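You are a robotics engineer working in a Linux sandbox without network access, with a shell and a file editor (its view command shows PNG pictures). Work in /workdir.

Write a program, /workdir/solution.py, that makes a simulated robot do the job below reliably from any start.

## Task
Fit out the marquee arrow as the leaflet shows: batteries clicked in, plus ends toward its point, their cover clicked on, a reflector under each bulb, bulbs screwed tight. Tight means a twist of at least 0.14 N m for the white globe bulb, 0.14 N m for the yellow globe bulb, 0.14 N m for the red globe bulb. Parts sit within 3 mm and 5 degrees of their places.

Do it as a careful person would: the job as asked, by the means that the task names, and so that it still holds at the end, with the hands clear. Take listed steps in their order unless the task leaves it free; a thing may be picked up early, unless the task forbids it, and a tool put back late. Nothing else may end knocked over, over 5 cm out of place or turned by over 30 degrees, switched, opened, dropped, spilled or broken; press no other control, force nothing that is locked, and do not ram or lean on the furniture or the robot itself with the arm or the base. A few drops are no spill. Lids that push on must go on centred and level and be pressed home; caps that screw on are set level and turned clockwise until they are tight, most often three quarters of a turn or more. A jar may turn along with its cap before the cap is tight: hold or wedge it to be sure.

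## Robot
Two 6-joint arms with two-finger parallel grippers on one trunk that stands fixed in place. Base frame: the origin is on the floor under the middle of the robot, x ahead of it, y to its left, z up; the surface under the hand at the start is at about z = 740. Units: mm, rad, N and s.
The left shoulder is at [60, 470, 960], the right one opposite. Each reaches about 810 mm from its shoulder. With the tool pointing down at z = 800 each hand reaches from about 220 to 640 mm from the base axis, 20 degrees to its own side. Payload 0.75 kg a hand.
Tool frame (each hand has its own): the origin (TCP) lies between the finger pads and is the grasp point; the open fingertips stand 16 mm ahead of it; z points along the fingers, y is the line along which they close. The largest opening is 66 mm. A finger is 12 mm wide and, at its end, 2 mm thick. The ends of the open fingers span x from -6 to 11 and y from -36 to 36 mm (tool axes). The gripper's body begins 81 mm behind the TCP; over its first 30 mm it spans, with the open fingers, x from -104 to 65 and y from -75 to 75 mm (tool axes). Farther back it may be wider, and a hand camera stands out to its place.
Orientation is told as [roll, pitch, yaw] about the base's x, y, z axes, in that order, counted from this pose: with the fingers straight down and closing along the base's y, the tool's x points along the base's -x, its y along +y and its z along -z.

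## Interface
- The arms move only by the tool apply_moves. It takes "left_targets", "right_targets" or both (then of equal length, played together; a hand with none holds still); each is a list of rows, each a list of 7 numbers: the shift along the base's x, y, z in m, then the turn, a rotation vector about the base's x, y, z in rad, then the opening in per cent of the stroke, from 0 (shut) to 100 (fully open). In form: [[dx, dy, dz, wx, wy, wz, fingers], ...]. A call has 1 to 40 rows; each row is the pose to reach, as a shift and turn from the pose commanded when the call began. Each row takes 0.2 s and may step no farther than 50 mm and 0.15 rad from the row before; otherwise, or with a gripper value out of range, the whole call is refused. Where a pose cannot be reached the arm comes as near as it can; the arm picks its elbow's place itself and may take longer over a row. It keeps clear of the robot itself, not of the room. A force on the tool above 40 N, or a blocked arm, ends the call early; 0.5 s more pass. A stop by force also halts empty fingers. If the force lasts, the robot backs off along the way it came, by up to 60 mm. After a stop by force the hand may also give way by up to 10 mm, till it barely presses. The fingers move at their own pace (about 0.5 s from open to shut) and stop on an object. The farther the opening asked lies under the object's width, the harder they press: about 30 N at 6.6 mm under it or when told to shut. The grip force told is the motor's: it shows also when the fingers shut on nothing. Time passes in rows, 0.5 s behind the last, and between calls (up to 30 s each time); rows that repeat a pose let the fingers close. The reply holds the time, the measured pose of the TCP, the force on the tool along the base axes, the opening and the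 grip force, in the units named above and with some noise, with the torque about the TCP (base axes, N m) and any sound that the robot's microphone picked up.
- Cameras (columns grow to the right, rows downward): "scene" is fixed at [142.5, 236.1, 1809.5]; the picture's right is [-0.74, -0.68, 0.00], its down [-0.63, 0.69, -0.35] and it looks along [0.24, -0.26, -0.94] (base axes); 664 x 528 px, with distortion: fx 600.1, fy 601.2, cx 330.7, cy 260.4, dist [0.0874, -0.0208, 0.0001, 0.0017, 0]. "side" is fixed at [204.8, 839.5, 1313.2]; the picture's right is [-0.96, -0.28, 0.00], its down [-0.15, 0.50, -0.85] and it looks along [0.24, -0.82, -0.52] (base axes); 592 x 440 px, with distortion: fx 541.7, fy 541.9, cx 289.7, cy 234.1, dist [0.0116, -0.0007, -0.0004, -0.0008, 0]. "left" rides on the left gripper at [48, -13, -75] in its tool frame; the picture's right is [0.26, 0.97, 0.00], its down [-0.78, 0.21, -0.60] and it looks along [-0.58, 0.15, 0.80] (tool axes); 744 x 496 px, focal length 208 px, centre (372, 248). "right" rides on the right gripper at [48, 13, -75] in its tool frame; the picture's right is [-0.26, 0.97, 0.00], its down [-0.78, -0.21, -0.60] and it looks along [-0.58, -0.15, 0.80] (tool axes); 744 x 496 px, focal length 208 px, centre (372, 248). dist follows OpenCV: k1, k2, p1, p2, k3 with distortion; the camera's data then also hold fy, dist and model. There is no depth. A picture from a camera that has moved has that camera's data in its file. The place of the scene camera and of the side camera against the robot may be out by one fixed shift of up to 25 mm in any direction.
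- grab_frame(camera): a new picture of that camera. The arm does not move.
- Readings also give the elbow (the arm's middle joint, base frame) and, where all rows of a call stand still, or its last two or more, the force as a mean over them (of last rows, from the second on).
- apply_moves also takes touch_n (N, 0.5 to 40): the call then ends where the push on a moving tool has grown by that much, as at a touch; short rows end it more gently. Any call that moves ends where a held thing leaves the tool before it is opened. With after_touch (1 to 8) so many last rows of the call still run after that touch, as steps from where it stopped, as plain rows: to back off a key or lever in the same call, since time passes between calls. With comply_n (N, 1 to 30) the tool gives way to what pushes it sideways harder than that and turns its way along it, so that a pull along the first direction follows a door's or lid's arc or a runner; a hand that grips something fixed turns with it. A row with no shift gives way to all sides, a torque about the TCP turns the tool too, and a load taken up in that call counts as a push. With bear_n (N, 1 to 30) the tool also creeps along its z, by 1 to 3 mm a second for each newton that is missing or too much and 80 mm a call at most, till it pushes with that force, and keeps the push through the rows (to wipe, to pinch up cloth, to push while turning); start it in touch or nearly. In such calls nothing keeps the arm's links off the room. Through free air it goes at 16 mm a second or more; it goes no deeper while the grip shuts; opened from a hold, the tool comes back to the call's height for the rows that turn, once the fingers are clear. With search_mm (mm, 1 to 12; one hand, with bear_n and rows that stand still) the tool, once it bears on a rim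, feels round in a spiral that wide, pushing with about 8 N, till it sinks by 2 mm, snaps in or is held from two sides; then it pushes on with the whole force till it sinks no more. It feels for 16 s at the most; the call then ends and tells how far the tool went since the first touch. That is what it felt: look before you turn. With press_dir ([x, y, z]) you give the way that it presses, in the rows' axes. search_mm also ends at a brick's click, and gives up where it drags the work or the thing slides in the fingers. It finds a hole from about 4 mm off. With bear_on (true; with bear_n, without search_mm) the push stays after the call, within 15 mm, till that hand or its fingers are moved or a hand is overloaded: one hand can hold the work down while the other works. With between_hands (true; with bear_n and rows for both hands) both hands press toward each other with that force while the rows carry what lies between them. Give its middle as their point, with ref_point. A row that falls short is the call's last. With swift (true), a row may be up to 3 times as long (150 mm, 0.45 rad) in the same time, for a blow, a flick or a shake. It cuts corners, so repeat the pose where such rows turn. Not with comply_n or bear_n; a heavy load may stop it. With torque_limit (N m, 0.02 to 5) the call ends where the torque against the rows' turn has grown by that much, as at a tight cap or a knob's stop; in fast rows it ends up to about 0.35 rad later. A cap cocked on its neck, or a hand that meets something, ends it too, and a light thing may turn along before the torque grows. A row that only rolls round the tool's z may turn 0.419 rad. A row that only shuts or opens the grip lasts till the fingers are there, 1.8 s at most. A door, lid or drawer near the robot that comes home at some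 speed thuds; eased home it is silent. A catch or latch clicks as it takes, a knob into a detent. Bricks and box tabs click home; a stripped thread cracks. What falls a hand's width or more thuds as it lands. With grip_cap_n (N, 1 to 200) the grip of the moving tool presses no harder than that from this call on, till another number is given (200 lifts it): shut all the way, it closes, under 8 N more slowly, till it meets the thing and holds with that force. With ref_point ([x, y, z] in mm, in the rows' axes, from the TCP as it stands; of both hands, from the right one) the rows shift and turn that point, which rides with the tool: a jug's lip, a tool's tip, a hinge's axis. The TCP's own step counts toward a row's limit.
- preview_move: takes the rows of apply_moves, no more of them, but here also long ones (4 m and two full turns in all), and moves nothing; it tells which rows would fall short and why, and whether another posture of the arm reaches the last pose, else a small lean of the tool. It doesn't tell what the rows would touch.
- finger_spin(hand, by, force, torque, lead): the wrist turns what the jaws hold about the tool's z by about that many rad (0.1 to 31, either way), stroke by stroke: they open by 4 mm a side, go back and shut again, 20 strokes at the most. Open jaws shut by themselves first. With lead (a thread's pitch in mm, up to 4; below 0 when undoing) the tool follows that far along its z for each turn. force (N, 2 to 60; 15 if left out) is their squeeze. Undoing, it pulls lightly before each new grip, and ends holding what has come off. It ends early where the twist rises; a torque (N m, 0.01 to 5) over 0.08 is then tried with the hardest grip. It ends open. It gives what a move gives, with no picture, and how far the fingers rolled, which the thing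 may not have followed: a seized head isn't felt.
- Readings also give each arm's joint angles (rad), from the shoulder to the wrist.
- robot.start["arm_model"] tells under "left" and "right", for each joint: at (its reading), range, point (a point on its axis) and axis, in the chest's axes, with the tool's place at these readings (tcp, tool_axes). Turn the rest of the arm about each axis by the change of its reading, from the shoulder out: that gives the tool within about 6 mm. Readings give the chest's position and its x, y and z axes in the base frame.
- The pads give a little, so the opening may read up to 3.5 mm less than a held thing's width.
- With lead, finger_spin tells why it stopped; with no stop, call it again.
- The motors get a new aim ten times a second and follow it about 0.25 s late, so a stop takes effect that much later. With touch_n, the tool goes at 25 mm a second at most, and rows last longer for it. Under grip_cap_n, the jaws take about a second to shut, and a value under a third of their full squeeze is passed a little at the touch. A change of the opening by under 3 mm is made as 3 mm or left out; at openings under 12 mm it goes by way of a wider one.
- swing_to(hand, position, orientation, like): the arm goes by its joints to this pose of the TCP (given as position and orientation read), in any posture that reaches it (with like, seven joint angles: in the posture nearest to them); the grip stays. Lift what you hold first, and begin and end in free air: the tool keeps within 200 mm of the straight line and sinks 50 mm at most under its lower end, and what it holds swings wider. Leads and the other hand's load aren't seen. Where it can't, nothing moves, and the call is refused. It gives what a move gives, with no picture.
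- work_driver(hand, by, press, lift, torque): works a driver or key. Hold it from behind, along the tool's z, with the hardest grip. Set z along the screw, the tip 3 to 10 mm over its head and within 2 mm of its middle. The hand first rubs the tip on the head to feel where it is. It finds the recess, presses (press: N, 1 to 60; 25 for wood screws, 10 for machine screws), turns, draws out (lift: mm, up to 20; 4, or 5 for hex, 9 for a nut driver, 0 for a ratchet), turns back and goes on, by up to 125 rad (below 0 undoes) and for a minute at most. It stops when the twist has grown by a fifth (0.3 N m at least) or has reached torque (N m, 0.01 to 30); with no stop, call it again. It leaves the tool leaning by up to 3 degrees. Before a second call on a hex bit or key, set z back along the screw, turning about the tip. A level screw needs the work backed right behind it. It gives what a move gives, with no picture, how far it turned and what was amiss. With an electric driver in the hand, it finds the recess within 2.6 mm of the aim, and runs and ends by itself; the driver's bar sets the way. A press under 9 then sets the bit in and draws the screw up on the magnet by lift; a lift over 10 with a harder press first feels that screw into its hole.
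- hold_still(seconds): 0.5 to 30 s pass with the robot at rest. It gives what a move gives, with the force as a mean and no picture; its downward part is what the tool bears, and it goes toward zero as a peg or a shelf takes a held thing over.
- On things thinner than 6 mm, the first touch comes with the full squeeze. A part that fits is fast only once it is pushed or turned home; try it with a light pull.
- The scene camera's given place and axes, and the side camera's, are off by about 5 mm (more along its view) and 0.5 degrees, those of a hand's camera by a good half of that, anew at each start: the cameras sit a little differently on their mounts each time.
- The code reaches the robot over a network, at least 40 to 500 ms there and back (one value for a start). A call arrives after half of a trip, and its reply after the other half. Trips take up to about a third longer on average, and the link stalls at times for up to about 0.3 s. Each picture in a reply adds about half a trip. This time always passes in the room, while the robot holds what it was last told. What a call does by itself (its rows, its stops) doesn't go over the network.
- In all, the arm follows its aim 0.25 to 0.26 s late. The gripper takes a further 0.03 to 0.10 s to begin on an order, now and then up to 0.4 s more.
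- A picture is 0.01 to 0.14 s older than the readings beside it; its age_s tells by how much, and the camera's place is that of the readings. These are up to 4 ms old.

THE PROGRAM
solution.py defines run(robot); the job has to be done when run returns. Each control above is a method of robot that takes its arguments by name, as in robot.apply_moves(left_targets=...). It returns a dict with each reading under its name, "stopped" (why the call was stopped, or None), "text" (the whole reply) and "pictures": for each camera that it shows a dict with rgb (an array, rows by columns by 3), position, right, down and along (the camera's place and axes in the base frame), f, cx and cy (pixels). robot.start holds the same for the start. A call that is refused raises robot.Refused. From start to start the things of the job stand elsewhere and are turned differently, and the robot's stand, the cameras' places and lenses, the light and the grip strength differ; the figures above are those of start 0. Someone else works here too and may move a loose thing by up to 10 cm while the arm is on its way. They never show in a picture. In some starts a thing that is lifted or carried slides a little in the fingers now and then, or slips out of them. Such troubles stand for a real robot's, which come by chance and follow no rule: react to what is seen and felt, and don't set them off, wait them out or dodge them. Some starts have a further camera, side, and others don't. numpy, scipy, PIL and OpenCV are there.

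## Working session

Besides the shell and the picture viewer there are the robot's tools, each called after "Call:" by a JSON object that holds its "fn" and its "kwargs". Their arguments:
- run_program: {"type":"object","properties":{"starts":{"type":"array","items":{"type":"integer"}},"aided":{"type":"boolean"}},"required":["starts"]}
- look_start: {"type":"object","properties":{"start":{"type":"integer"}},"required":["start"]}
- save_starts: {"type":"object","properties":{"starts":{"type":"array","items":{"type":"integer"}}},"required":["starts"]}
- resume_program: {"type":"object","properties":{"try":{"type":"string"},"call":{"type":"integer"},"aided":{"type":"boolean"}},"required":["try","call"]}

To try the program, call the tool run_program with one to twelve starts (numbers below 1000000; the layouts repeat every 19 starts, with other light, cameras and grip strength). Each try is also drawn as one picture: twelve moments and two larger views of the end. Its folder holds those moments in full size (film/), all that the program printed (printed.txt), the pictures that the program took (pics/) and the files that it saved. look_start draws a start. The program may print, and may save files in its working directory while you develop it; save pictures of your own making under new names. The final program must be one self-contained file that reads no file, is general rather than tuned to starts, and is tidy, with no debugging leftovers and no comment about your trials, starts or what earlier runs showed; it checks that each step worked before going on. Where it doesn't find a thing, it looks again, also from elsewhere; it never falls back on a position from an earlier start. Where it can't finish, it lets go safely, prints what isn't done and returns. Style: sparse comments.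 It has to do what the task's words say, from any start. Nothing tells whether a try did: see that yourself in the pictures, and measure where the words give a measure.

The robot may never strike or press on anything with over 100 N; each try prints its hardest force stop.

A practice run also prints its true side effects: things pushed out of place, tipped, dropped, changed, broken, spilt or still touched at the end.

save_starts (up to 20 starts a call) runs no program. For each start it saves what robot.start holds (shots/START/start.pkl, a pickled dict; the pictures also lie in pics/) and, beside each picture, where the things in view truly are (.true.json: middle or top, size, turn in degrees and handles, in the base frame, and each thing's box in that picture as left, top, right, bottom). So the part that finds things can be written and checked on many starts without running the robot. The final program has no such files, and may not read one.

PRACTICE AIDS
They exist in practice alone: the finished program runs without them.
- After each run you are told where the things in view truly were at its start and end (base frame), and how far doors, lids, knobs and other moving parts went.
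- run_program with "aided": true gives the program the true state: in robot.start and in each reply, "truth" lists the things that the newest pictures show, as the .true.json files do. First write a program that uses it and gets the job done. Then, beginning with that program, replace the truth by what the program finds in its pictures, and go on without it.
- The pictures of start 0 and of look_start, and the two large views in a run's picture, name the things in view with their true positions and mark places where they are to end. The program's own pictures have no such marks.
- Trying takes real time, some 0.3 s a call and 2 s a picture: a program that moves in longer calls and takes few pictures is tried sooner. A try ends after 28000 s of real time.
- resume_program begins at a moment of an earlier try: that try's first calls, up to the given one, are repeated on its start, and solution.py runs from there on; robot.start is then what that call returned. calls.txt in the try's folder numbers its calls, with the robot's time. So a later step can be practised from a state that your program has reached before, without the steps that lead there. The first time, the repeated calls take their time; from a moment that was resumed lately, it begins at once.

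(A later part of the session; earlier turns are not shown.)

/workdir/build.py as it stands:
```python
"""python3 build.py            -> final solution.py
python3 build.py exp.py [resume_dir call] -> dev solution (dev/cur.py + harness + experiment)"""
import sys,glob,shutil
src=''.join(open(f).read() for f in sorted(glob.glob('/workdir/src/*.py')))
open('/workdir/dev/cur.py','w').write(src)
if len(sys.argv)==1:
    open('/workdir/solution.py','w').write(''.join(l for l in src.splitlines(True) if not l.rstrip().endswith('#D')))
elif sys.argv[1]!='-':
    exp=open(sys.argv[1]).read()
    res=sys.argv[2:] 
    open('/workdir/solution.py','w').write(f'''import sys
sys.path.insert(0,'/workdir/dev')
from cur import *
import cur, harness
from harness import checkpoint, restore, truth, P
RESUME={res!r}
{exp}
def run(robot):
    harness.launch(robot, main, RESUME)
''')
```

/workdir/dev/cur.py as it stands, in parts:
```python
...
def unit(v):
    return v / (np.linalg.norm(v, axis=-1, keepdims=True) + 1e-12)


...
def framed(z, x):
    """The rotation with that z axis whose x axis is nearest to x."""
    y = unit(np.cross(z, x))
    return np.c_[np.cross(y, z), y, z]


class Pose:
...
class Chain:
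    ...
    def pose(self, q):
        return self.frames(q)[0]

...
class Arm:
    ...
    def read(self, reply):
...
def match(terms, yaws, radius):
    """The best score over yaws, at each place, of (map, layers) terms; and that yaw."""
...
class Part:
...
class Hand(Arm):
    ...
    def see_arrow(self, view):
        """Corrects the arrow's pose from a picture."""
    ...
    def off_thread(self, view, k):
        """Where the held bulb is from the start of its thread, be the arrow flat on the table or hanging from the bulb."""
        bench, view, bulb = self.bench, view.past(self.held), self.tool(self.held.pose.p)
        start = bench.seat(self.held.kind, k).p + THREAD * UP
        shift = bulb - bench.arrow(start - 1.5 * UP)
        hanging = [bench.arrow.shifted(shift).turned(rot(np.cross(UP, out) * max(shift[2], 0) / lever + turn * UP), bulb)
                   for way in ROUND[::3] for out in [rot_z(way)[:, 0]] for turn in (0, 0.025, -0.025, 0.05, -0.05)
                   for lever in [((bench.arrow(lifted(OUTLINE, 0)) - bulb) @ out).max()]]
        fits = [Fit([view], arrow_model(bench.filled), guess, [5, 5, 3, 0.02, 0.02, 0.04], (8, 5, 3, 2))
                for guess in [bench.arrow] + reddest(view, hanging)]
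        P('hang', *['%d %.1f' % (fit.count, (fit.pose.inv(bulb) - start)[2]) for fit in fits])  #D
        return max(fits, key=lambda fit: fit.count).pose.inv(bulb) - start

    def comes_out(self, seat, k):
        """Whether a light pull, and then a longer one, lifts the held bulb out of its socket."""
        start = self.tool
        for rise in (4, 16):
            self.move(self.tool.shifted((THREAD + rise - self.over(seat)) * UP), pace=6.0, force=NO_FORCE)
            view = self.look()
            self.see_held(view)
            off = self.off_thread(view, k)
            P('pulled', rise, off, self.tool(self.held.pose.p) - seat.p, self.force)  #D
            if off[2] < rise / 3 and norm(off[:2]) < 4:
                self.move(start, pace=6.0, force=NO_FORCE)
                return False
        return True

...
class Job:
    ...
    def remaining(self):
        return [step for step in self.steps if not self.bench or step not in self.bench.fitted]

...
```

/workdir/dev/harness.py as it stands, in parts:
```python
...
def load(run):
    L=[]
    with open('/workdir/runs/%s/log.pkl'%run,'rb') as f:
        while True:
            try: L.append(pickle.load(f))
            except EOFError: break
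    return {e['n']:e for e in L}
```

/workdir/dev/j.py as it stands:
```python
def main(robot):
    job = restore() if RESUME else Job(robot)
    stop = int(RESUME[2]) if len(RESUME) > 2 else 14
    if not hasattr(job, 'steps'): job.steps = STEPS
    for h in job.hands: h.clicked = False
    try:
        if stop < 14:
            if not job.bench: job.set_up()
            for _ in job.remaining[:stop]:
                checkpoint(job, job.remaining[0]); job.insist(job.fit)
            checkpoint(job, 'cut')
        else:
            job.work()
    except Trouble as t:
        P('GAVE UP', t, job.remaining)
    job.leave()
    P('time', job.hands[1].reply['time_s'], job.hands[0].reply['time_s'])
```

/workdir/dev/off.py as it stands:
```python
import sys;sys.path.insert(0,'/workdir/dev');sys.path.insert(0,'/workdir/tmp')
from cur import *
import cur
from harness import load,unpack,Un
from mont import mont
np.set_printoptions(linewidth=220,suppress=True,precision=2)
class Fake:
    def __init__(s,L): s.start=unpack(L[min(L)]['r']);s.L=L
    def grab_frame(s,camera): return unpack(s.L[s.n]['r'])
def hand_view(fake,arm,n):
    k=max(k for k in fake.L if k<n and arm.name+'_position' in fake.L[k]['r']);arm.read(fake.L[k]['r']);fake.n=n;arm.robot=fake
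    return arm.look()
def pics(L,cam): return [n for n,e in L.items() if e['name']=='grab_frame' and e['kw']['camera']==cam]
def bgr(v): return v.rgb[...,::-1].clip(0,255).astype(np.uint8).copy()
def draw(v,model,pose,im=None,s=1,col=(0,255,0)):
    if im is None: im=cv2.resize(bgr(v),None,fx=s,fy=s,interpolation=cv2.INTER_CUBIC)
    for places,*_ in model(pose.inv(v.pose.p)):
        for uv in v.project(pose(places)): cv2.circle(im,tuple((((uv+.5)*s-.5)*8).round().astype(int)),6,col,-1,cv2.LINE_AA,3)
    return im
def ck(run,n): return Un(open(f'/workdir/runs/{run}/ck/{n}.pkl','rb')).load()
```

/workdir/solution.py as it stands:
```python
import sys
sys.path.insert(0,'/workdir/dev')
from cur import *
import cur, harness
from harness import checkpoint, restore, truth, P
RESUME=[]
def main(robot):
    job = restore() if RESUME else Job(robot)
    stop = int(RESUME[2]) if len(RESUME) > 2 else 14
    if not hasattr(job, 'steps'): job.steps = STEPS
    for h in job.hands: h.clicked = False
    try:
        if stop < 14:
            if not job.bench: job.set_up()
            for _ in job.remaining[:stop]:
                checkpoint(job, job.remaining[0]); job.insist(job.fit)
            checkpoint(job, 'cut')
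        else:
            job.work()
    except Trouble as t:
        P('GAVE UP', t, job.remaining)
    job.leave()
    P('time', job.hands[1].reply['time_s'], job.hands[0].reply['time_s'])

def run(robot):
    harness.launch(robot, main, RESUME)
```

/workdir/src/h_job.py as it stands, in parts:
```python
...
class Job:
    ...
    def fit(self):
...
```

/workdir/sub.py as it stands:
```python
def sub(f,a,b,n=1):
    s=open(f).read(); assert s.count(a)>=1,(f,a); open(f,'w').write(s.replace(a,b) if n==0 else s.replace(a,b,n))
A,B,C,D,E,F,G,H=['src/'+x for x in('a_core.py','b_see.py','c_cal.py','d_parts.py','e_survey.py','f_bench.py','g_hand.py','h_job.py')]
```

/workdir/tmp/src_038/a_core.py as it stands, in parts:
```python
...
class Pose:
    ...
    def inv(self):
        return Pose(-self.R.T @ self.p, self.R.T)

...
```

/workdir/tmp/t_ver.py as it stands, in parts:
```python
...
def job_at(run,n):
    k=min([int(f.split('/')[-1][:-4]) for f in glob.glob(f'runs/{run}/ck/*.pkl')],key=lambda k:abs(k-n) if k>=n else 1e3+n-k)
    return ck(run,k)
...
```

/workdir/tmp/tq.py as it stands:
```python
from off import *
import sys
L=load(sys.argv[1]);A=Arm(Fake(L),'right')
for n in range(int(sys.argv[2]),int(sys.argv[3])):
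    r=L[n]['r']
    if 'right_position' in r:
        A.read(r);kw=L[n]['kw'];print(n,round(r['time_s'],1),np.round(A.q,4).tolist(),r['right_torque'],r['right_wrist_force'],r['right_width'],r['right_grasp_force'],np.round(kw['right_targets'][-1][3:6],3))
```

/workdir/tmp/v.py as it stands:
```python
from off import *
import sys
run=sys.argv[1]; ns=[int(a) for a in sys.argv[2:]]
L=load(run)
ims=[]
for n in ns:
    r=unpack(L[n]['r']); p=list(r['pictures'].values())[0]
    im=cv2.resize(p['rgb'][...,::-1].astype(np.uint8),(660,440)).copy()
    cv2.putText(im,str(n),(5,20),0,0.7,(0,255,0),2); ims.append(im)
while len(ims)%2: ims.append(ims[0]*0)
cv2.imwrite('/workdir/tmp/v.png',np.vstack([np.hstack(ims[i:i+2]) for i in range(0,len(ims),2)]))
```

```bash
cd /workdir && cat > tmp/t_pull.py <<'EOF'
from t_ver import *
import re,sys,cur
msgs=[]
cur.P=lambda *a: msgs.append(' '.join(map(str,a)))
for run in sorted(glob.glob(sys.argv[1])):
    run=run[5:];L=load(run);F=Fake(L);tr=open(f'runs/{run}/trace.txt').read().split('\n')
    cks=sorted(int(f.split('/')[-1][:-4]) for f in glob.glob(f'runs/{run}/ck/*.pkl'))
    def held(n):
        for l in tr:
            m=re.match(r'\[%d\] held \[([^\]]*)\] \[([^\]]*)\]'%n,l)
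            if m: return Pose(np.array(m.group(1).split(),float),framed(unit(np.array(m.group(2).split(),float)),vec(1,.1,0)))
    for l in tr:
        m=re.match(r'\[(\d+)\] pulled',l)
        if not m: continue
        n=int(m.group(1));J=job_at(run,n);B=J.bench
        before=[c for c in cks if c<n]
        if before:
            J0=ck(run,max(before));B.fitted=J0.bench.fitted;J.steps=J0.steps
        B.begun=None;name,k=J.remaining[0]
        cam=L[n]['kw']['camera'];h=J.hands[cam=='right']
        ns=[i for i in pics(L,cam) if i<n][-2:]
        out=[]
        for i in ns+[n]:
            v=hand_view(F,h,i);hp=held(i)
            if hp is None: continue
            h.held=Part(name,hp)
            if i!=n:
                try: h.see_arrow(v)
                except Trouble: out.append('x');continue
            msgs.clear();t=time.time();off=h.off_thread(v,k)
            out.append('%s'%off.round(1))
        print(run,n,name,k,*out,msgs[0],l.split('pulled')[1],'%.1fs'%(time.time()-t),flush=True)
EOF
./py tmp/t_pull.py 'runs/04[01]_*' 2>&1 | cut -c1-210
```

```text
040_start77 928 white 1 [ 0.9  0.6 18. ] [-0.6  2.3  7.5] [9.3 3.5 7.2] hang 97 7.2 12 -0.9 12 -1.2 11 -1.1 27 -1.1 27 -1.4  [ 7.76 -5.83 16.25] [ 1.8  5.3 -4.6] 0.1s
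040_start77 956 white 1 [ 2.  -4.4 11.3] [-0.  -1.7  3.9] [ 1.  -0.  -0.6] hang 107 -0.6 107 -0.6 107 -0.6 107 -0.6 107 -0.6 107 -0.6  [-0.39  0.53  8.95] [ -4.2  -7.4 -10.1] 0.1s
040_start77 1025 white 0 [-1.3  0.1 16.2] [-0.  -0.1  5.4] [ 0.1  0.  -2.6] hang 183 -2.6 181 -2.6 181 -2.6 181 -2.6 181 -2.6 181 -2.6  [0.17 0.02 6.41] [-2.9 -2.7 -9.6] 0.1s
041_start86 417 red 4 [-1.2  0.3 17.9] [0.3 0.3 5. ] [-1.5  0.2 -1.6] hang 65 -4.8 63 -2.7 65 -1.6 64 -4.7 63 -4.7 67 -1.6  [2.   2.08 8.48] [ 2.2  3.4 -9.4] 0.1s
041_start86 489 yellow 3 [-1.1 -0.1 17.1] [ 0.6 -0.3  3.7] [-0.3  0.1 -2.3] hang 106 -2.3 106 -2.4 106 -2.4 106 -2.4 106 -2.4 106 -2.4  [0.49 0.12 6.84] [ -0.9  -1.9 -10.5] 0.1s
041_start86 558 yellow 2 [-3.2  1.1 16.9] [ 0.9 -0.2  6.7] [-0.2  0.3 -2.7] hang 67 -2.8 115 -2.7 115 -2.7 115 -2.7 115 -2.7 115 -2.7  [0.36 0.05 6.36] [  0.1   0.4 -10.9] 0.1s
041_start86 688 white 1 [ 5.2 -7.9  9.9] [ 0.9 -3.3  4.7] [ 0.   0.8 -1. ] hang 74 -1.0 73 -0.6 74 -0.6 74 -0.6 74 -1.0 74 -0.6  [ 0.39 -0.19  8.45] [-3.1 -7.9 -9.3] 0.1s
041_start86 811 white 0 [ 2.3  3.  12.5] [ 0.1 -2.9  7.6] [ 0.4 -0.3 -2.9] hang 102 -2.9 102 -2.9 102 -2.9 102 -2.9 102 -2.9 102 -2.9  [ 0.1  -0.11  6.47] [  6.7   9.  -11. ] 0.1s
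041_start87 422 red 4 [-5.2  6.5  9.1] [-1.1  1.2  2.7] [-0.6  0.5 -2.3] hang 134 -2.3 134 -2.3 134 -2.3 134 -2.3 134 -2.2 134 -2.3  [ 1.23 -0.02  8.02] [ 0.1  0.6 -8.6] 0.1s
041_start87 509 yellow 3 [ 2.5  0.2 14.1] [ 0.2 -3.   8.4] [-0.   0.  -3.3] hang 165 -3.3 165 -3.3 164 -3.3 165 -3.3 165 -3.3 165 -3.3  [-0.39 -1.21  8.6 ] [-2.6 -3.1 -8.6] 0.1s
041_start87 582 yellow 2 [-1.2 -2.9 13.7] [-0.5 -4.3  4.4] [-0.  -0.1 -2.6] hang 80 -2.6 80 -2.6 80 -2.6 80 -2.6 80 -2.6 80 -2.6  [0.31 0.19 6.42] [  2.3   2.1 -10.8] 0.1s
041_start87 674 white 1 [-0.4 -0.4 17.5] [0.1 0.4 6.8] [-0.1 -0.  -0.8] hang 74 -0.8 74 -0.8 74 -0.8 74 -0.8 74 -0.8 74 -0.8  [ 0.2  -0.13  8.49] [ 7.8  7.4 -6.6] 0.1s
041_start87 767 white 0 [ 2.8 -0.6 15.6] [-2.2 -0.5  8.2] [-0.2  0.2 -2.4] hang 135 -2.4 135 -2.4 135 -2.4 135 -2.4 135 -2.4 135 -2.4  [ 0.12 -0.2   6.57] [ 11.6  12.7 -11.3] 0.1s
041_start88 355 red 4 [ 0.4 -0.7 14.8] [-0.1 -2.2  7.7] [-0.3  0.4 -2.9] hang 18 -5.2 74 -2.8 74 -2.8 77 -2.9 78 -2.9 78 -2.9  [1.73 0.01 8.06] [  2.6   1.2 -11.5] 0.1s
041_start88 434 yellow 3 [-0.9  0.5 12.6] [ 0.2 -0.8  5.7] [ 0.   0.1 -3.2] hang 168 -3.2 168 -3.2 168 -3.2 168 -3.2 168 -3.2 168 -3.2  [-0.35 -0.54  7.13] [  0.9   0.2 -11.2] 0.1s
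041_start88 507 yellow 2 [ 0.3  1.  17.2] [-1.1 -3.4  8.9] [ 0.7  0.4 -3.3] hang 0 -0.7 69 -2.6 68 -2.4 71 -2.6 73 -3.3 68 -3.6  [2.63 0.78 8.46] [  1.6   2.7 -11.6] 0.1s
041_start88 577 white 1 [-1.3  2.  14.7] [-1.4 -1.8  7.6] [-0.2 -0.1 -2.2] hang 134 -2.2 134 -2.2 134 -2.2 134 -2.2 134 -2.2 134 -2.2  [ 0.34 -0.08  6.84] [ -1.2   0.1 -12.3] 0.1s
041_start88 651 white 0 [ 0.4 -1.2 18.7] [-1.4 -1.8 10. ] [-0.4 -0.  -0.5] hang 46 1.2 76 -0.4 75 -0.4 76 -0.5 77 -0.5 78 -0.5  [ 0.28 -0.06  8.63] [  9.1   6.3 -10.3] 0.1s
041_start89 435 red 4 [ 1.2  0.4 15.8] [-0.4 -1.4  5.7] [ 0.1 -0.4 -3.8] hang 62 -3.8 55 -1.9 55 -1.9 55 -1.9 55 -1.9 55 -1.9  [ 0.11 -0.08  5.91] [  4.1   3.6 -10.9] 0.1s
041_start89 507 yellow 3 [ 0.5  0.6 16.2] [ 0.  -0.1  5.9] [ 0.2 -0.2 -3.5] hang 112 -3.5 112 -3.5 111 -3.5 114 -3.5 111 -3.5 112 -3.5  [ 0.25 -2.12  9.06] [ -1.9  -3.4 -10.1] 0.1s
041_start89 578 yellow 2 [-1.7 -0.6 16.7] [-1.3 -0.9  7.7] [-0.1 -0.5 -2. ] hang 55 -1.9 56 -1.9 57 -2.0 56 -1.9 57 -2.0 57 -2.0  [ 0.11 -0.07  6.51] [  2.2   1.8 -11.1] 0.1s
041_start89 653 white 1 [ 2.  -2.5 15.9] [-1.9  0.8  6.9] [-0.2  0.1 -2.5] hang 100 -3.3 107 -2.5 107 -2.5 107 -2.5 107 -2.5 107 -2.5  [ 0.13 -0.19  6.46] [  3.3   2.1 -12. ] 0.1s
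041_start89 733 white 0 [ 1.5 -0.5 16.1] [0.4 0.1 6.4] [ 0.1  0.1 -0.8] hang 82 -0.8 82 -0.8 82 -0.8 82 -0.8 83 -0.8 82 -0.8  [-0.07 -0.03  8.44] [ 5.4  3.7 -6. ] 0.1s
041_start90 461 red 4 [-13.4   5.7   8.3] [-2.9  1.8  4. ] [ 0.7 -0.6 -1.1] hang 73 1.5 88 -1.1 87 -1.1 88 -1.1 87 -1.1 81 -0.6  [-0.41  1.1   7.97] [ 3.7  7.5 -7.9] 0.1s
041_start90 563 yellow 3 [-0.3  0.5 11. ] [-0.1 -0.9  5.1] [-0.   0.1 -3.3] hang 193 -3.3 192 -3.3 188 -3.1 192 -3.3 192 -3.3 192 -3.3  [-1.35 -1.02 11.05] [-1.7 -5.5 -9. ] 0.1s
041_start91 457 red 4 [-0.   3.8 14.1] [1.1 1.4 3.9] [-0.3  0.3 -1.2] hang 97 -1.2 96 -1.5 96 -1.4 96 -1.4 96 -1.3 97 -1.3  [ 0.58 -0.33  8.36] [-1.2 -2.3 -8.9] 0.1s
041_start91 569 yellow 3 [-1.4 -2.3 13.7] [-2.  -0.3  9.5] [-0.1  0.1 -3.4] hang 165 -3.4 165 -3.4 165 -3.4 165 -3.4 165 -3.4 165 -3.4  [-0.46 -0.81  7.58] [ 6.1  8.5 -9. ] 0.1s
041_start91 636 yellow 2 [ 0.9 -2.7 13.7] [-0.8 -6.7  4.8] [ 2.6  0.7 -4.5] hang 79 -4.5 37 -4.0 37 -4.0 37 -4.0 37 -4.0 37 -4.0  [0.24 0.42 6.7 ] [  2.9   2.1 -11.2] 0.1s
041_start91 701 white 1 [-0.8 -1.6 17.9] [ 0.3 -2.3  6.1] [ 0.1 -0.3 -2.6] hang 81 -4.6 130 -2.6 130 -2.6 130 -2.6 130 -2.6 130 -2.6  [0.45 0.   6.78] [ -3.   -4.2 -11.6] 0.1s
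041_start91 798 white 0 [ 0.2  0.9 12.8] [-0.2 -0.   7.6] [-0.2  0.3 -0.6] hang 45 1.3 85 -0.6 86 -0.6 84 -0.6 87 -0.6 87 -0.6  [-3.66  0.24  9.26] [  7.6   6.  -10.5] 0.1s
041_start92 372 red 4 [-1.2  5.2 16.6] [1.5 0.1 2.5] [-1.1  0.  -1.5] hang 78 2.4 127 -1.6 128 -1.5 127 -1.5 127 -1.5 127 -1.6  [0.28 1.18 7.79] [ 3.8  7.2 -8.6] 0.1s
041_start92 480 yellow 3 [-2.8 -0.1 17.1] [0.  1.8 5.8] [-0.2  0.1 -2.7] hang 61 -5.6 103 -2.7 103 -2.7 103 -2.7 103 -2.7 103 -2.7  [0.12 0.11 6.4 ] [  0.7   3.9 -11.3] 0.1s
041_start92 555 yellow 2 [ 0.1  0.4 15.4] [-3.1  0.3  6.7] [-0.2  0.3 -2.7] hang 111 -2.7 111 -2.7 112 -2.7 112 -2.7 111 -2.7 112 -2.7  [-0.17  0.55  6.92] [ -2.2  -0.7 -10.1] 0.1s
041_start92 649 white 1 [-2.1 -1.2 13.5] [ 1.7 -1.9  3.4] [-0.1  0.1 -2.6] hang 164 -2.6 163 -2.6 163 -2.6 165 -2.6 163 -2.6 163 -2.6  [-0.01  0.63  6.87] [  4.8   7.4 -11.3] 0.1s
041_start92 735 white 0 [-0.3 -2.3 17.7] [0.7 0.7 5.1] [ 0.   0.1 -2.5] hang 147 -2.5 148 -2.5 148 -2.5 148 -2.5 148 -2.5 148 -2.5  [0.05 0.1  6.47] [  6.8   9.6 -11.8] 0.1s
041_start93 355 red 4 [ 3.8 -2.2 14.5] [-1.2  0.8  7. ] [ 0.1 -0.2 -3.3] hang 119 -3.3 119 -3.3 119 -3.3 119 -3.3 119 -3.3 119 -3.3  [-0.07 -0.05  5.94] [ 1.9  0.6 -8.9] 0.1s
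041_start93 423 yellow 3 [ 1.5 -0.2 13.6] [-1.7  1.1  6.1] [ 0.3  0.4 -2.4] hang 72 -2.4 72 -2.4 72 -2.4 71 -2.4 71 -2.3 72 -2.4  [0.7  0.42 6.88] [ 1.1  2.7 -9.1] 0.1s
041_start93 495 yellow 2 [ 2.5  2.4 15.3] [0.7 0.6 3.7] [ 0.  -0.1 -3.3] hang 137 -4.9 150 -3.3 150 -3.3 150 -3.3 150 -3.3 150 -3.3  [-0.13 -0.07  5.91] [ -1.7  -1.5 -10.8] 0.1s
041_start93 593 white 1 [-2.3 -4.5 10.6] [-1.9 -1.5  3. ] [ 0.4  0.1 -0.5] hang 100 -0.5 100 -0.5 40 -2.9 100 -0.5 48 -0.9 100 -0.5  [-0.77  0.51  8.85] [-1.5 -5.4 -9.4] 0.1s
041_start93 707 white 0 [ 3.1  5.  12. ] [-0.4  0.8  4.2] [-0.2  0.1 -2.2] hang 188 -2.2 188 -2.2 188 -2.2 188 -2.2 188 -2.2 188 -2.2  [0.02 0.23 6.81] [ 4.   7.1 -9.9] 0.1s
041_start94 358 red 4 [ 1.   1.4 15.9] [0.9 1.4 7.4] [ 0.2 -0.2 -3.2] hang 136 -3.2 135 -3.2 135 -3.2 135 -3.2 135 -3.2 135 -3.2  [ 0.02 -0.07  5.86] [ 0.7  2.1 -8.2] 0.1s
041_start94 429 yellow 3 [ 0.6  0.4 12.8] [ 0.6 -0.5  6.1] [ 0.1  0.3 -2.5] hang 84 -2.5 83 -2.6 83 -2.6 83 -2.6 83 -2.6 84 -2.5  [0.56 0.19 6.71] [  3.4   3.6 -10.5] 0.1s
041_start94 504 yellow 2 [-1.4  0.6 14.8] [-0.4  1.6  4.6] [ 0.1 -0.3 -3.2] hang 144 -3.2 139 -3.1 139 -3.1 140 -3.2 140 -3.2 139 -3.0  [-0.19 -0.67  6.98] [-1.3 -0.3 -9.2] 0.1s
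041_start94 605 white 1 [0.3 0.1 5.6] [-0.4 -0.1  5.1] [ 0.6  0.  -0.4] hang 102 -0.4 101 -0.4 100 -0.4 106 -0.4 64 -0.2 104 -0.4  [ 0.11 -0.48  8.72] [ -3.7  -3.7 -10.9] 0.1s
041_start94 688 white 0 [-1.  -0.6 11.7] [-0.  -1.3  3.6] [ 0.1  0.5 -2.1] hang 169 -2.1 169 -2.1 169 -2.1 169 -2.1 169 -2.2 169 -2.1  [ 0.7  -0.17  6.87] [-1.6 -0.8 -9.4] 0.1s
041_start95 370 red 4 [ 0.9  0.2 16.3] [0.7 1.1 8.6] [ 0.3 -0.2 -2.9] hang 75 -5.4 129 -2.9 129 -2.9 129 -2.9 129 -2.9 129 -2.9  [0.04 0.41 6.1 ] [ 4.1  3.2 -8.9] 0.1s
041_start95 442 yellow 3 [ 1.1  0.6 15.5] [0.7 0.7 6.8] [ 0.8  0.3 -2.8] hang 81 -2.8 78 -2.2 78 -2.0 79 -2.0 24 1.0 80 -2.0  [0.51 0.22 6.54] [ 3.8  5.9 -8.9] 0.1s
041_start95 509 yellow 2 [ 0.4  1.  17.4] [1.6 0.2 5.5] [ 0.2 -0.1 -2.8] hang 158 -2.8 158 -2.9 158 -2.9 158 -2.9 158 -2.9 158 -2.9  [-0.99 -1.27 10.11] [-1.9 -2.8 -8.1] 0.1s
041_start95 581 white 1 [ 1.1  1.8 15.6] [ 0.3 -0.   6. ] [-0.1  0.4 -2.1] hang 97 -4.8 133 -2.1 133 -2.1 133 -2.1 133 -2.1 133 -2.1  [0.4  0.41 6.92] [ -0.2  -2.  -11.9] 0.1s
041_start95 686 white 0 [-0.6 -2.2 15.1] [2.4 0.6 3.9] [-1.8  0.6  0.3] hang 85 0.3 84 0.3 86 0.3 85 0.3 84 0.3 86 0.3  [0.25 1.08 9.29] [ 1.1  4.9 -9.2] 0.1s
041_start96 339 red 4 [-2.   0.8 14.4] [-0.2 -1.1  7.9] [ 0.3 -0.8 -0.9] hang 82 1.4 97 -0.9 97 -0.9 97 -0.9 98 -0.9 97 -0.9  [-1.84 -2.01  9.9 ] [ 2.3  3.4 -8.5] 0.1s
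041_start96 417 yellow 3 [ 2.9 -0.1 13.2] [-1.7  0.2  6.8] [-0.2  0.1 -3.3] hang 174 -3.3 173 -3.3 174 -3.3 173 -3.3 173 -3.3 173 -3.3  [-0.34 -0.31  6.86] [ 4.2  7.2 -9.9] 0.1s
041_start96 498 yellow 2 [ 1.6  0.8 15.7] [ 0.  -1.   7.6] [ 0.8 -0.1 -2.9] hang 86 -2.9 34 -1.9 34 -1.9 34 -1.9 34 -1.9 34 -1.9  [-0.34  0.55  6.43] [  2.3   4.3 -11.7] 0.1s
041_start96 570 white 1 [ 0.8  0.3 15.5] [-0.3 -0.1  4.8] [ 0.1  0.6 -4.7] hang 133 -4.7 132 -4.7 132 -4.7 132 -4.7 132 -4.7 132 -4.7  [-0.24 -0.48  4.36] [  0.8   0.2 -13. ] 0.1s
041_start96 639 white 0 [ 1.3  1.8 15.2] [0.4 0.7 6.2] [ 0.2  0.3 -3.9] hang 130 -3.9 130 -3.9 130 -3.9 130 -3.9 130 -3.9 130 -3.9  [-0.47 -0.09  5.12] [  0.7   1.2 -12.3] 0.1s
041_start97 450 red 4 [-2.4 -1.2 14.9] [ 0.7 -1.8  6.4] [-0.6 -0.6 -2.8] hang 109 -2.8 89 -2.7 89 -2.7 89 -2.7 89 -2.7 89 -2.7  [0.37 0.15 6.19] [ 3.1  4.3 -8.7] 0.1s
041_start97 528 yellow 3 [ 2.9 -1.7 13. ] [-1.5 -3.   5.7] [ 0.1  0.1 -2.8] hang 176 -2.7 175 -2.8 176 -2.8 177 -2.8 177 -2.8 176 -2.8  [-0.45 -1.08  9.81] [-2.3 -2.7 -7.7] 0.1s
041_start97 610 yellow 2 [ 0.3  0.3 16.4] [ 0.3 -2.5  6. ] [ 0.5  0.  -3. ] hang 92 -3.0 92 -3.0 92 -3.0 93 -3.0 92 -3.0 93 -2.9  [2.74 0.15 8.11] [  2.3   0.1 -10.9] 0.1s
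041_start97 683 white 1 [ 2.2 -0.2 13.6] [-0.1  1.   5.6] [-0.1 -0.5 -2.2] hang 146 -2.2 146 -2.2 146 -2.2 146 -2.2 146 -2.2 146 -2.2  [0.38 0.32 6.84] [  6.4   5.7 -11.7] 0.1s
041_start97 770 white 0 [ 0.1 -1.6 16.8] [ 0.6 -1.6  8.9] [-0.2 -0.3 -2. ] hang 167 -2.0 167 -2.0 167 -2.0 167 -2.0 167 -2.0 167 -2.0  [0.36 0.16 6.95] [  4.3   2.9 -11. ] 0.1s
```

```bash
cd /workdir && cat > tmp/e17.py <<'EOF'
from sub import *
sub(G, "for rise in (4, 16):", "for rise in (5, 16):")
sub(G, "        P('hang', *['%d %.1f' % (fit.count, (fit.pose.inv(bulb) - start)[2]) for fit in fits])  #D\n", "")
EOF
python3 -c "import sys; sys.path.insert(0,'/workdir'); exec(open('tmp/e17.py').read())"; W=190 ./tt 041_start86 12 8; W=190 ./tt 041_start97 14 10
```

```text
[627] globe [529.95 -147.08 753.94] from [1.34 -2.08 -4.55] 0.889 32 TRUE [532, -147, 762] y86 t180
[627] axis [-0.06 -0.01 -1.] 176.6 6.19
[629] globe [529.71 -147.13 753.7] from [-0.24 -0.04 -0.24] 0.917 33 TRUE [532, -147, 762] y86 t180
[629] axis [-0.01 -0.02 -1.] 178.7 6.55
[632] globe [529.94 -147.22 753.42] from [-0.01 -0.13 -0.53] 0.972 35 TRUE [532, -147, 762] y86 t180
[632] axis [-0.01 -0.02 -1.] 178.7 12.7
[635] globe [529.98 -147.24 753.86] from [0.04 -0.15 -0.08] 0.917 33 TRUE [532, -147, 762] y86 t180
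[635] axis [-0.01 -0.02 -1.] 178.7 18.3
[635] grasp [530.66 -149.74 758.13] slant 0.58 axis in hand [-0.54 0. 0.84] False 40 54
[639] near [0.11 -0.6 -0.87] 0.796 43
[641] settled [0.29 -0.72 0.15]
[642] gripped 0 21.9 [1.59 -0.56 -0.07]
[643] TROUBLE the fingers missed the white
[646] scene arrow [411.33 -15.29 -2.11] 0.955 False had [411.32 -15.3 -2.11] TRUE [413, -15, 752] y-121 t0
[646] trays [-0.04 0.03 0.] [-0.02 0.21 -0.]
[648] globe [517.06 -104.14 758.98] from [1. -0.4 0.5] 0.861 31 TRUE [512, -108, 755] y-33 t69
[648] axis [0.86 0.46 0.21] 77.9 11.9
[650] globe [517.18 -104.44 759.14] from [0.12 -0.3 0.16] 1 36 TRUE [512, -108, 755] y-33 t69
[650] axis [0.83 0.46 0.33] 71 19.6
[650] grasp [516.31 -104.11 763.92] slant 0.15 axis in hand [0.86 -0.45 -0.24] False 40 54
[653] near [-0.2 -0.13 -0.33] 0.864 38
--
[688] pulled [0.39 -0.19 8.45] [-3.1 -7.9 -9.3]
[695] arrow [5.29 1.24 0.07 3.26 0.92 -2.76] 0.847 133
[695] regrip [0.03 0.03 8.64] 0.944 34 TRUE [422, -17, 790] y-39 t0
[702] turn 5.74 5.78 [-0.54 -1.53 -3.16] [-6.1 -2.8 8.5] [0.15 0.21 0.13] 38.4
[710] arrow [-1.03 -2.04 0.27 2.86 1.25 -1.49] 0.842 133
[710] regrip [-0. 0.04 5.96] 0.833 30 TRUE [421, -19, 787] y-6 t0
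[717] turn 5.74 5.75 [-0.84 -1.11 -3.75] [-5.4 -6.2 3.5] [0.17 0.2 0.09] 35
[725] arrow [-0.88 -1.14 0.03 3.6 1.81 -9.58] 0.843 134
[725] regrip [0.07 0.06 3.37] 0.972 35 TRUE [420, -20, 784] y27 t0
[732] turn 5.74 5.74 [-2.22 -1.68 -3.91] [-2. -2. 6.3] [-0.07 0.03 0.11] 37.2
[738] arrow weak 0.0464 7
[738] arrow [1.16 -3.48 0.25 0.15 -0.31 33.53] 0.0464 7
[738] TROUBLE the arrow is not where it was
[742] scene arrow [417.27 -22.01 2.92] 0.98 False had [418.64 -17.92 -2.13] TRUE [419, -22, 752] y167 t0
[742] trays [0.03 -0.01 0.] [0.02 -0.12 -0.]
[747] arrow [-0.42 0.38 0.39 1.16 0.72 1.9] 0.8 100
[747] regrip [-0.03 -0.1 0.84] 0.972 35 TRUE [417, -22, 782] y59 t0
[752] stopped: stopped in row 14 (right hand): the torque grew by the amount asked
[752] turn 5.74 1.7 [0.01 0.16 -0.51] [0. -0.6 0.2] [0. 0.05 -0.34] 38.4
[769] tighten [-0.18 0.01 0.21 0.24 0.23 0.24 0.22 0.24 0.24 0.22 0.26 0.2 0.24 0.22 0.42] 0.1 -0.962
[773] arrow [-0.46 -0.29 0.13 -0.75 0.37 -4.64] 0.89 203
[104] held [3.26 -0.37 11.04] [0.98 -0. 0.2] moved [-1.09 -0.08 1.49 -0.29 -241.21 4.12] 0.71 22
[104] lying -0.24 9.19 [-0.6 -0.87 9.19]
[108] press 4 [0.22 -0.85 5.87] [6.4 -5.7 2.4] False
[109] press 8 [0.03 -0.66 5.74] [-2.9 3.4 5.4] False
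[111] held [2.29 -0.12 12.33] [0.98 -0.01 0.22] moved [-0.97 0.25 1.29 0.95 -27.52 -4.38] 0.8 24
[111] lying -0.267 2.88 [-0.34 0.06 2.88]
[115] press 4 [0.54 0.79 6.05] [-4.6 5. 0.2] False
[116] press 8 [0.34 1.19 6.05] [-0.7 1.7 4.7] False
[118] held [2.07 -0.11 12.73] [0.97 -0.01 0.23] moved [-0.22 0.01 0.41 0.22 -11.45 -0.89] 0.7 21
[118] lying -0.279 3.09 [-0.76 -1.25 3.09]
[122] press 4 [1.63 1.05 5.66] [3.3 -2.3 2.1] False
[123] press 8 [1.64 1.05 5.55] [8.2 -6.8 7.] False
[125] held [2.04 -0.13 12.72] [0.97 -0.01 0.23] moved [-0.03 -0.02 -0.01 -0.53 -0.92 2.18] 0.733 22
[125] lying -0.28 2.56 [-0.78 -0.33 2.56]
[129] TROUBLE the battery cannot be put in as it is held
[130] put down [339.46 360.16 765.41] 0.15 [-0.87 0.49 -0.09] 6 -3
[137] scene arrow [369.25 28.38 -2.56] 0.911 False had [369.65 28.47 -2.56] TRUE [368, 30, 752] y-147 t0
[137] trays [-4.31 -1.92 0.] [0.03 0.06 -0.]
[139] inspect battery [344.58 349.83 768.55] [-0.87 0.49 0.] from [10.93 -7.52 17.57] 0.367 18 TRUE [360, 347, 751] y151 t17
[139] TROUBLE the battery is not where it was seen
[142] scene arrow [369.24 28.41 -2.56] 0.911 False had [369.25 28.38 -2.56] TRUE [368, 30, 752] y-147 t0
[142] trays [0.07 0.39 -0.] [-0.03 0.05 -0.]
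[144] inspect battery [358.5 345.88 751.27] [-0.88 0.48 0.02] from [-1.74 2.5 0.3] 0.857 42 TRUE [360, 347, 751] y151 t17
[144] grasp [359.7 345.22 763.57] slant 0.134 axis in hand [0.99 -0. -0.15] True 14 28
[147] near [-0.67 0.05 0.87] 0.837 41
[150] settled [-0.39 -0.55 -0.48]
[151] gripped 12.6 32.9 [0.01 -0.66 -0.38]
[153] held [2.9 -0.32 10.8] [0.99 0. -0.16] moved [-0.39 -0.89 -0.78 0.3 10.52 1.79] 0.828 24
[155] held [3.34 -0.32 10.13] [0.98 -0.01 -0.18] moved [0.44 0. -0.67 -2.14 13.63 -12.02] 0.862 25
[155] arrow [0.14 0.06 0.07 -0.24 0.99 -2.43] 0.847 61
```

```bash
cd /workdir && grep -h "tighten" runs/041_*/trace.txt | awk '{print}' | cut -c1-200 | grep -c "tighten not"; grep -h "tighten" runs/041_*/trace.txt | cut -c1-220 | head -40; grep -h -i -E "crack|thud|strip" runs/041_*/trace.txt | cut -c1-200 | sort | uniq -c | sort -rn | head
```

```text
4
[463] tighten [-0.33 -0.03  0.19  0.17  0.28  0.59] 0.1 -1.03
[533] tighten [-0.18 -0.04  0.17  0.17  0.17  0.14  0.17  0.17  0.17  0.19  0.35  0.52] 0.14 -1.17
[603] tighten [-0.17  0.    0.23  0.27  0.19  0.44] 0.1 -1.1
[769] tighten [-0.18  0.01  0.21  0.24  0.23  0.24  0.22  0.24  0.24  0.22  0.26  0.2   0.24  0.22  0.42] 0.1 -0.962
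[869] tighten [-0.18 -0.02  0.17  0.19  0.17  0.17  0.18  0.24  0.2   0.18  0.23  0.23  0.22  0.2   0.23  0.18  0.21  0.17  0.44] 0.12 -1.23
[467] tighten [-0.09  0.05  0.22  0.25  0.21  0.28  0.36] 0.1 1.35
[555] tighten [-0.04  0.09  0.22  0.23  0.23  0.48] 0.1 -1.22
[627] tighten [-0.16  0.06  0.17  0.26  0.41] 0.12 -1.21
[738] tighten [-0.08  0.02  0.23  0.19  0.23  0.3   0.26  0.24  0.29  0.28  0.27  0.28] 0.105 -2.48
[820] tighten [-0.17  0.05  0.17  0.18  0.23  0.26  0.2   0.23  0.26  0.25  0.15  0.22  0.26  0.26  0.19  0.23  0.23  0.24  0.43] 0.1 -1.18
[407] tighten [-0.26 -0.05  0.13  0.25  0.25  0.19  0.22  0.29  0.17  0.22  0.24  0.24  0.24  0.25  0.36] 0.13 -0.75
[480] tighten [-0.09 -0.05  0.23  0.18  0.23  0.23  0.26  0.24  0.3   0.21  0.24  0.43] 0.1 -1.31
[549] tighten [-0.14  0.13  0.21  0.23  0.26  0.23  0.31  0.26  0.27  0.43] 0.11 -1.14
[622] tighten [-0.17  0.05  0.2   0.26  0.18  0.24  0.2   0.12  0.19  0.23  0.2   0.25  0.31  0.33] 0.11 -1.51
[722] tighten not [0.07 0.11 0.18 0.12 0.17 0.18 0.12 0.21 0.23 0.2  0.23 0.19 0.23 0.24 0.26 0.21 0.23 0.2  0.2  0.24 0.23 0.2  0.28 0.21] 0.105 -2.31
[742] tighten [-0.16 -0.03  0.18  0.19  0.24  0.23  0.2   0.24  0.38] 0.105 -2.73
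[480] tighten [-0.07  0.05  0.16  0.31  0.3   0.29  0.32] 0.08 -1.34
[550] tighten [-0.14 -0.04  0.2   0.26  0.39] 0.13 -1.7
[626] tighten [-0.1   0.05  0.14  0.26  0.27  0.27  0.24  0.23  0.28  0.25  0.31  0.3 ] 0.1 -1.4
[693] tighten [-0.15  0.    0.21  0.21  0.18  0.28  0.52] 0.11 -1.27
[794] tighten [-0.12  0.07  0.23  0.23  0.29  0.24  0.26  0.25  0.25  0.24  0.38] 0.09 -2.19
[520] tighten [-0.09  0.07  0.18  0.24  0.24  0.18  0.2   0.3   0.47] 0.105 -2.4
[507] tighten not [0.05 0.16 0.16 0.17 0.11 0.21 0.2  0.18 0.14] 0.1 3.02
[526] tighten [-0.14  0.03  0.2   0.23  0.37] 0.1 -2.48
[609] tighten [-0.15  0.07  0.27  0.42] 0.1 -1.18
[674] tighten [-0.16  0.03  0.14  0.26  0.19  0.39] 0.1 -0.859
[756] tighten [-0.34  0.03  0.13  0.23  0.17  0.23  0.21  0.13  0.22  0.19  0.22  0.24  0.18  0.13  0.27  0.22  0.31  0.34] 0.1 -1.32
[854] tighten [-0.1   0.04  0.16  0.26  0.24  0.44] 0.11 -2.33
[418] tighten not [0.04 0.22 0.29 0.25 0.3  0.24 0.28 0.26 0.25] 0.09 3.01
[435] tighten [-0.12  0.04  0.21  0.19  0.35] 0.09 -2.57
[528] tighten [-0.11  0.07  0.22  0.21  0.24  0.3   0.12  0.21  0.36  0.35  0.39] 0.1 -1.05
[606] tighten [-0.07  0.13  0.27  0.23  0.27  0.27  0.24  0.28  0.27  0.2   0.27  0.25  0.32  0.31] 0.1 -1.44
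[709] tighten [-0.08  0.17  0.17  0.17  0.2   0.23  0.23  0.22  0.26  0.16  0.21  0.28  0.26  0.2   0.19  0.31  0.26  0.27  0.23  0.18  0.31  0.39] 0.1 -1.14
[789] tighten [-0.15  0.02  0.18  0.19  0.28  0.28  0.19  0.24  0.28  0.2   0.29  0.2   0.18  0.29  0.37] 0.1 -0.968
[396] tighten [-0.12  0.07  0.2   0.22  0.2   0.39] 0.1 -1.01
[465] tighten [-0.08  0.11  0.21  0.3   0.4 ] 0.08 -1.11
[547] tighten [-0.2   0.23  0.18  0.22  0.17  0.2   0.24  0.18  0.19  0.21  0.23  0.2   0.29  0.46] 0.1 -0.893
[647] tighten not [0.16 0.19 0.19 0.23 0.22 0.22 0.21 0.2  0.24 0.26] 0.1 3.01
[669] tighten [-0.12  0.06  0.24  0.2   0.21  0.3   0.32] 0.1 -2.79
[751] tighten [-0.16  0.11  0.22  0.23  0.42] 0.08 -1.21
```

```bash
cd /workdir && ./py tmp/tq.py 041_start86 724 738; ./py tmp/v.py 041_start86 725 738 742 747
```

```text
724 1278.8 [0.9193, 1.0012, 0.8015, -0.0594, 1.3216, -2.8058] [-0.01, 0.05, 0.07] [1.4, 2.5, 1.2] 54.0 0.1 [-0.02 -0.02 -0.02]
726 1280.4 [0.9184, 1.0021, 0.8261, -0.0401, 1.3006, -2.8269] [-0.08, -0.01, -0.09] [2.6, 3.8, 0.9] 54.0 0.1 [0.01 0.03 0.03]
727 1281.7 [0.9187, 1.0029, 0.8179, -0.0602, 1.3111, -2.8046] [0.12, 0.02, 0.09] [-7.2, -10.2, 0.5] 54.0 0.1 [-0.01 -0.03 -0.02]
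728 1282.8 [0.9221, 1.0021, 0.8149, -0.0417, 1.3042, -2.819] [0.02, -0.07, -0.09] [1.0, 0.5, 0.4] 54.0 0.1 [0.01 0.02 0.03]
729 1284.7 [0.9182, 1.0049, 0.8091, -0.0407, 1.3224, -2.8238] [-0.12, 0.0, -0.07] [-0.3, -2.1, 3.3] 38.2 12.8 [0. 0. 0.]
730 1293.2 [0.926, 1.0148, 0.7966, -0.067, 1.339, -0.0097] [0.17, 0.06, 0.13] [-9.9, -13.9, 0.8] 37.6 14.5 [ 0.17 -0.01 -2.81]
731 1298.2 [0.9161, 1.02, 0.7922, -0.0359, 1.3482, 2.783] [0.08, -0.05, 0.12] [-2.6, -2.9, 4.6] 37.2 13.6 [ 0.16 -0.01 -2.81]
732 1299.1 [0.9158, 1.0201, 0.7927, -0.0338, 1.3469, 2.9212] [-0.07, 0.03, 0.11] [-2.0, -2.0, 6.3] 37.2 13.2 [ 0.01 -0.   -0.14]
733 1300.2 [0.916, 1.0175, 0.7975, -0.0335, 1.3439, 2.9254] [0.08, -0.07, -0.01] [0.0, 0.1, -3.9] 37.0 13.0 [-0.01  0.01  0.01]
734 1301.5 [0.9158, 1.0181, 0.7963, -0.0344, 1.3484, 2.9254] [0.06, -0.03, -0.02] [-0.6, 0.5, -0.9] 53.0 0.0 [0. 0. 0.]
735 1303.6 [0.9159, 1.0164, 0.7705, -0.0383, 1.3771, 0.2634] [0.14, 0.03, -0.12] [-8.7, -10.7, 1.1] 53.0 0.0 [-0.1   0.03  2.68]
736 1305.7 [0.9154, 1.0193, 0.7841, -0.0368, 1.3548, -2.4224] [0.01, -0.1, -0.05] [-1.0, 0.3, -0.6] 53.0 0.1 [-0.1   0.03  2.68]
737 1306.6 [0.916, 1.0201, 0.7853, -0.0351, 1.3596, -2.8076] [-0.02, -0.03, -0.09] [-4.3, -4.7, -1.5] 53.0 0.2 [-0.01  0.01  0.38]
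```

View /workdir/tmp/v.png

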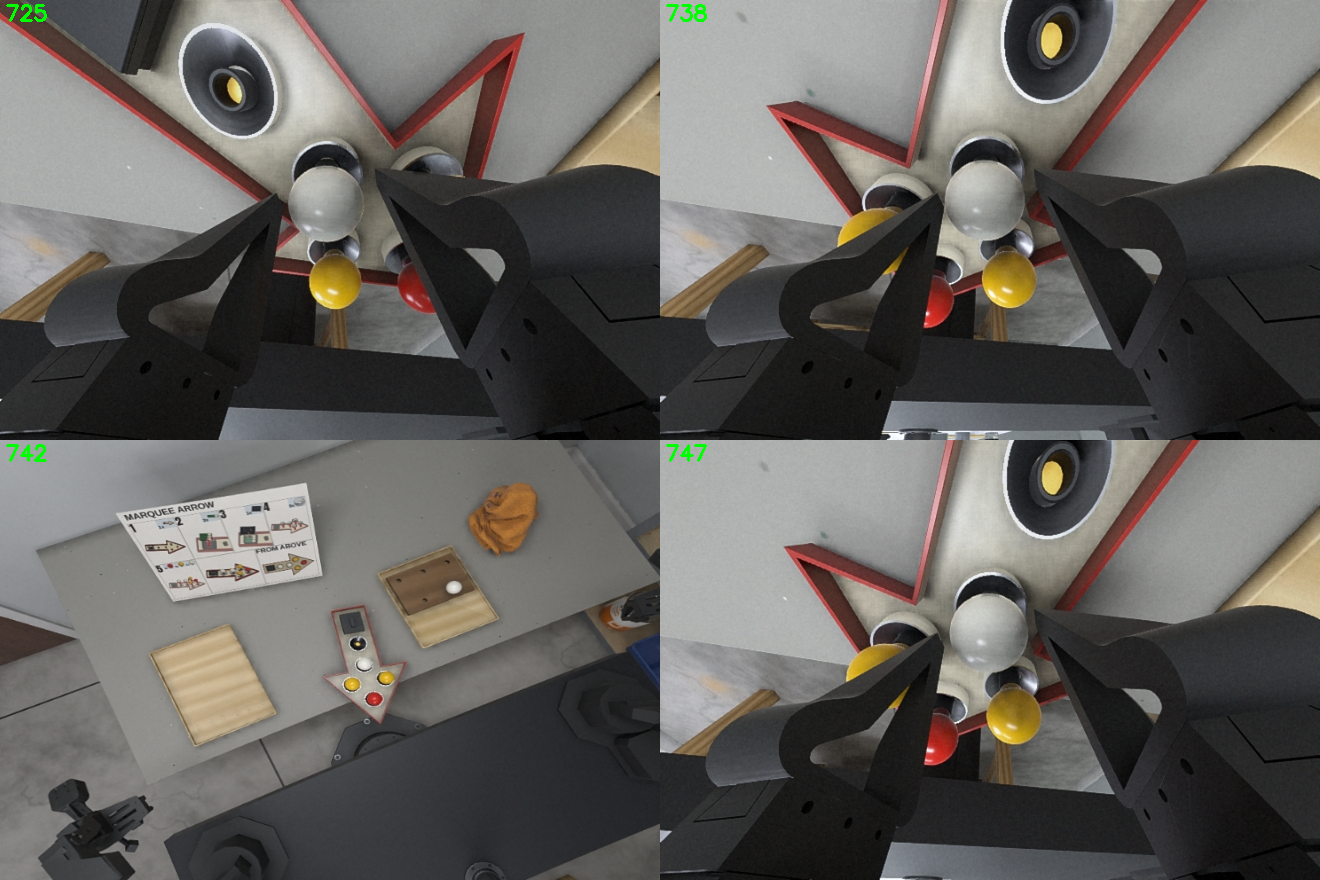

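```bash
cd /workdir && python3 build.py dev/j.py 041_start90 524 && grep -n -E "'white'|'yellow'|'red'" src/*.py
```

```text
src/b_see.py:16:FEATURES = {'red': (1, -2, 1), 'green': (-1, 2, -1), 'wood': (1, 0, -1), 'silver': (-1.1, 0.1, 1.2), 'sheen': (-0.8, 0.3, 1.1),
src/b_see.py:214:BULBS = ('white', 'white', 'yellow', 'yellow', 'red')
src/b_see.py:260:            parts += [segment(a + outer, b + outer, out, count, 'red'), segment(a + inner, b + inner, -out, count, 'red')]
src/b_see.py:272:    redness = cv2.GaussianBlur(np.clip(strength(view.rgb, 'red'), 0, 50) * (view.hidden == 0), (0, 0), 2.0)
src/e_survey.py:66:    red = cv2.GaussianBlur(strength(image, 'red') / (image.mean(-1) + 20), (0, 0), 0.7)
src/e_survey.py:84:           'red': ((0.7, 9), (-0.8, 0.4), (-1.5, 0.6)),
src/e_survey.py:85:           'yellow': ((0.02, 0.38), (-9, -0.7), (-1.0, 0.7)),
src/e_survey.py:86:           'white': ((-0.09, 0.06), (-0.06, 0.14), (0.2, 9)),
src/e_survey.py:150:        return share(image, self.grey * (self.light if name in ('white', 'paper') else 1), name) * valid
src/e_survey.py:189:        white = self.colour('white', z)
src/h_job.py:124:            alike = [other for other in seated if other.kind == part.kind or (other.kind, part.kind) == ('reflector', 'white')]
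```

Call:
{"fn": "resume_program", "kwargs": {"try": "041_start90", "call": 524, "aided": true}}

```text
start 90: the program ran to its end; ended at 1359 s after 341 calls; force stops 0; side effects: none; picture: runs/042_start90/film.png
truly, at the start (base frame, mm): red marquee arrow middle [454.0, -16.0, 752.0], turned -169.0 degrees; silver reflector middle [427.0, 423.0, 752.0], turned 84.0 degrees; silver reflector middle [419.0, 346.0, 752.0], turned 84.0 degrees; silver reflector middle [410.0, 268.0, 752.0], turned 84.0 degrees; silver reflector middle [546.0, 371.0, 752.0], turned 170.0 degrees; silver reflector middle [508.0, 293.0, 752.0], turned 84.0 degrees; green battery middle [342.0, 425.0, 751.0], turned -96.0 degrees; green battery middle [334.0, 355.0, 751.0], turned 84.0 degrees; green battery middle [326.0, 285.0, 751.0], turned -96.0 degrees; battery cover middle [353.0, -253.0, 754.0], turned 49.0 degrees; white globe bulb middle [449.0, -349.0, 775.0], turned 94.0 degrees; white globe bulb middle [532.0, -229.0, 775.0], turned 94.0 degrees; yellow globe bulb middle [541.0, -377.0, 775.0], turned 94.0 degrees; yellow globe bulb middle [444.0, -269.0, 775.0], turned 94.0 degrees; red globe bulb middle [601.0, -189.0, 755.0], turned 79.0 degrees; bulb tray middle [446.0, -309.0, 749.0], turned -86.0 degrees
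truly, at the end (base frame, mm): red marquee arrow middle [434.0, -19.0, 752.0], turned -175.0 degrees; silver reflector middle [502.0, -14.0, 753.0], turned -14.0 degrees; silver reflector middle [432.0, -20.0, 753.0], turned 78.0 degrees; silver reflector middle [381.0, -68.0, 753.0], turned -172.0 degrees; silver reflector middle [322.0, -27.0, 753.0], turned 117.0 degrees; silver reflector middle [374.0, 22.0, 753.0], turned 88.0 degrees; green battery middle [572.0, -8.0, 756.0], turned -176.0 degrees; green battery middle [573.0, -26.0, 756.0], turned -175.0 degrees; green battery middle [570.0, 10.0, 756.0], turned -176.0 degrees; battery cover middle [572.0, -8.0, 769.0], turned -175.0 degrees; white globe bulb middle [432.0, -19.0, 781.0], turned -42.0 degrees; white globe bulb middle [502.0, -13.0, 781.0], turned -63.0 degrees; yellow globe bulb middle [382.0, -68.0, 781.0], turned -32.0 degrees; yellow globe bulb middle [375.0, 21.0, 781.0], turned -42.0 degrees; red globe bulb middle [322.0, -28.0, 781.0], turned -47.0 degrees; reflector tray middle [443.0, 343.0, 746.0], turned -96.0 degrees
```

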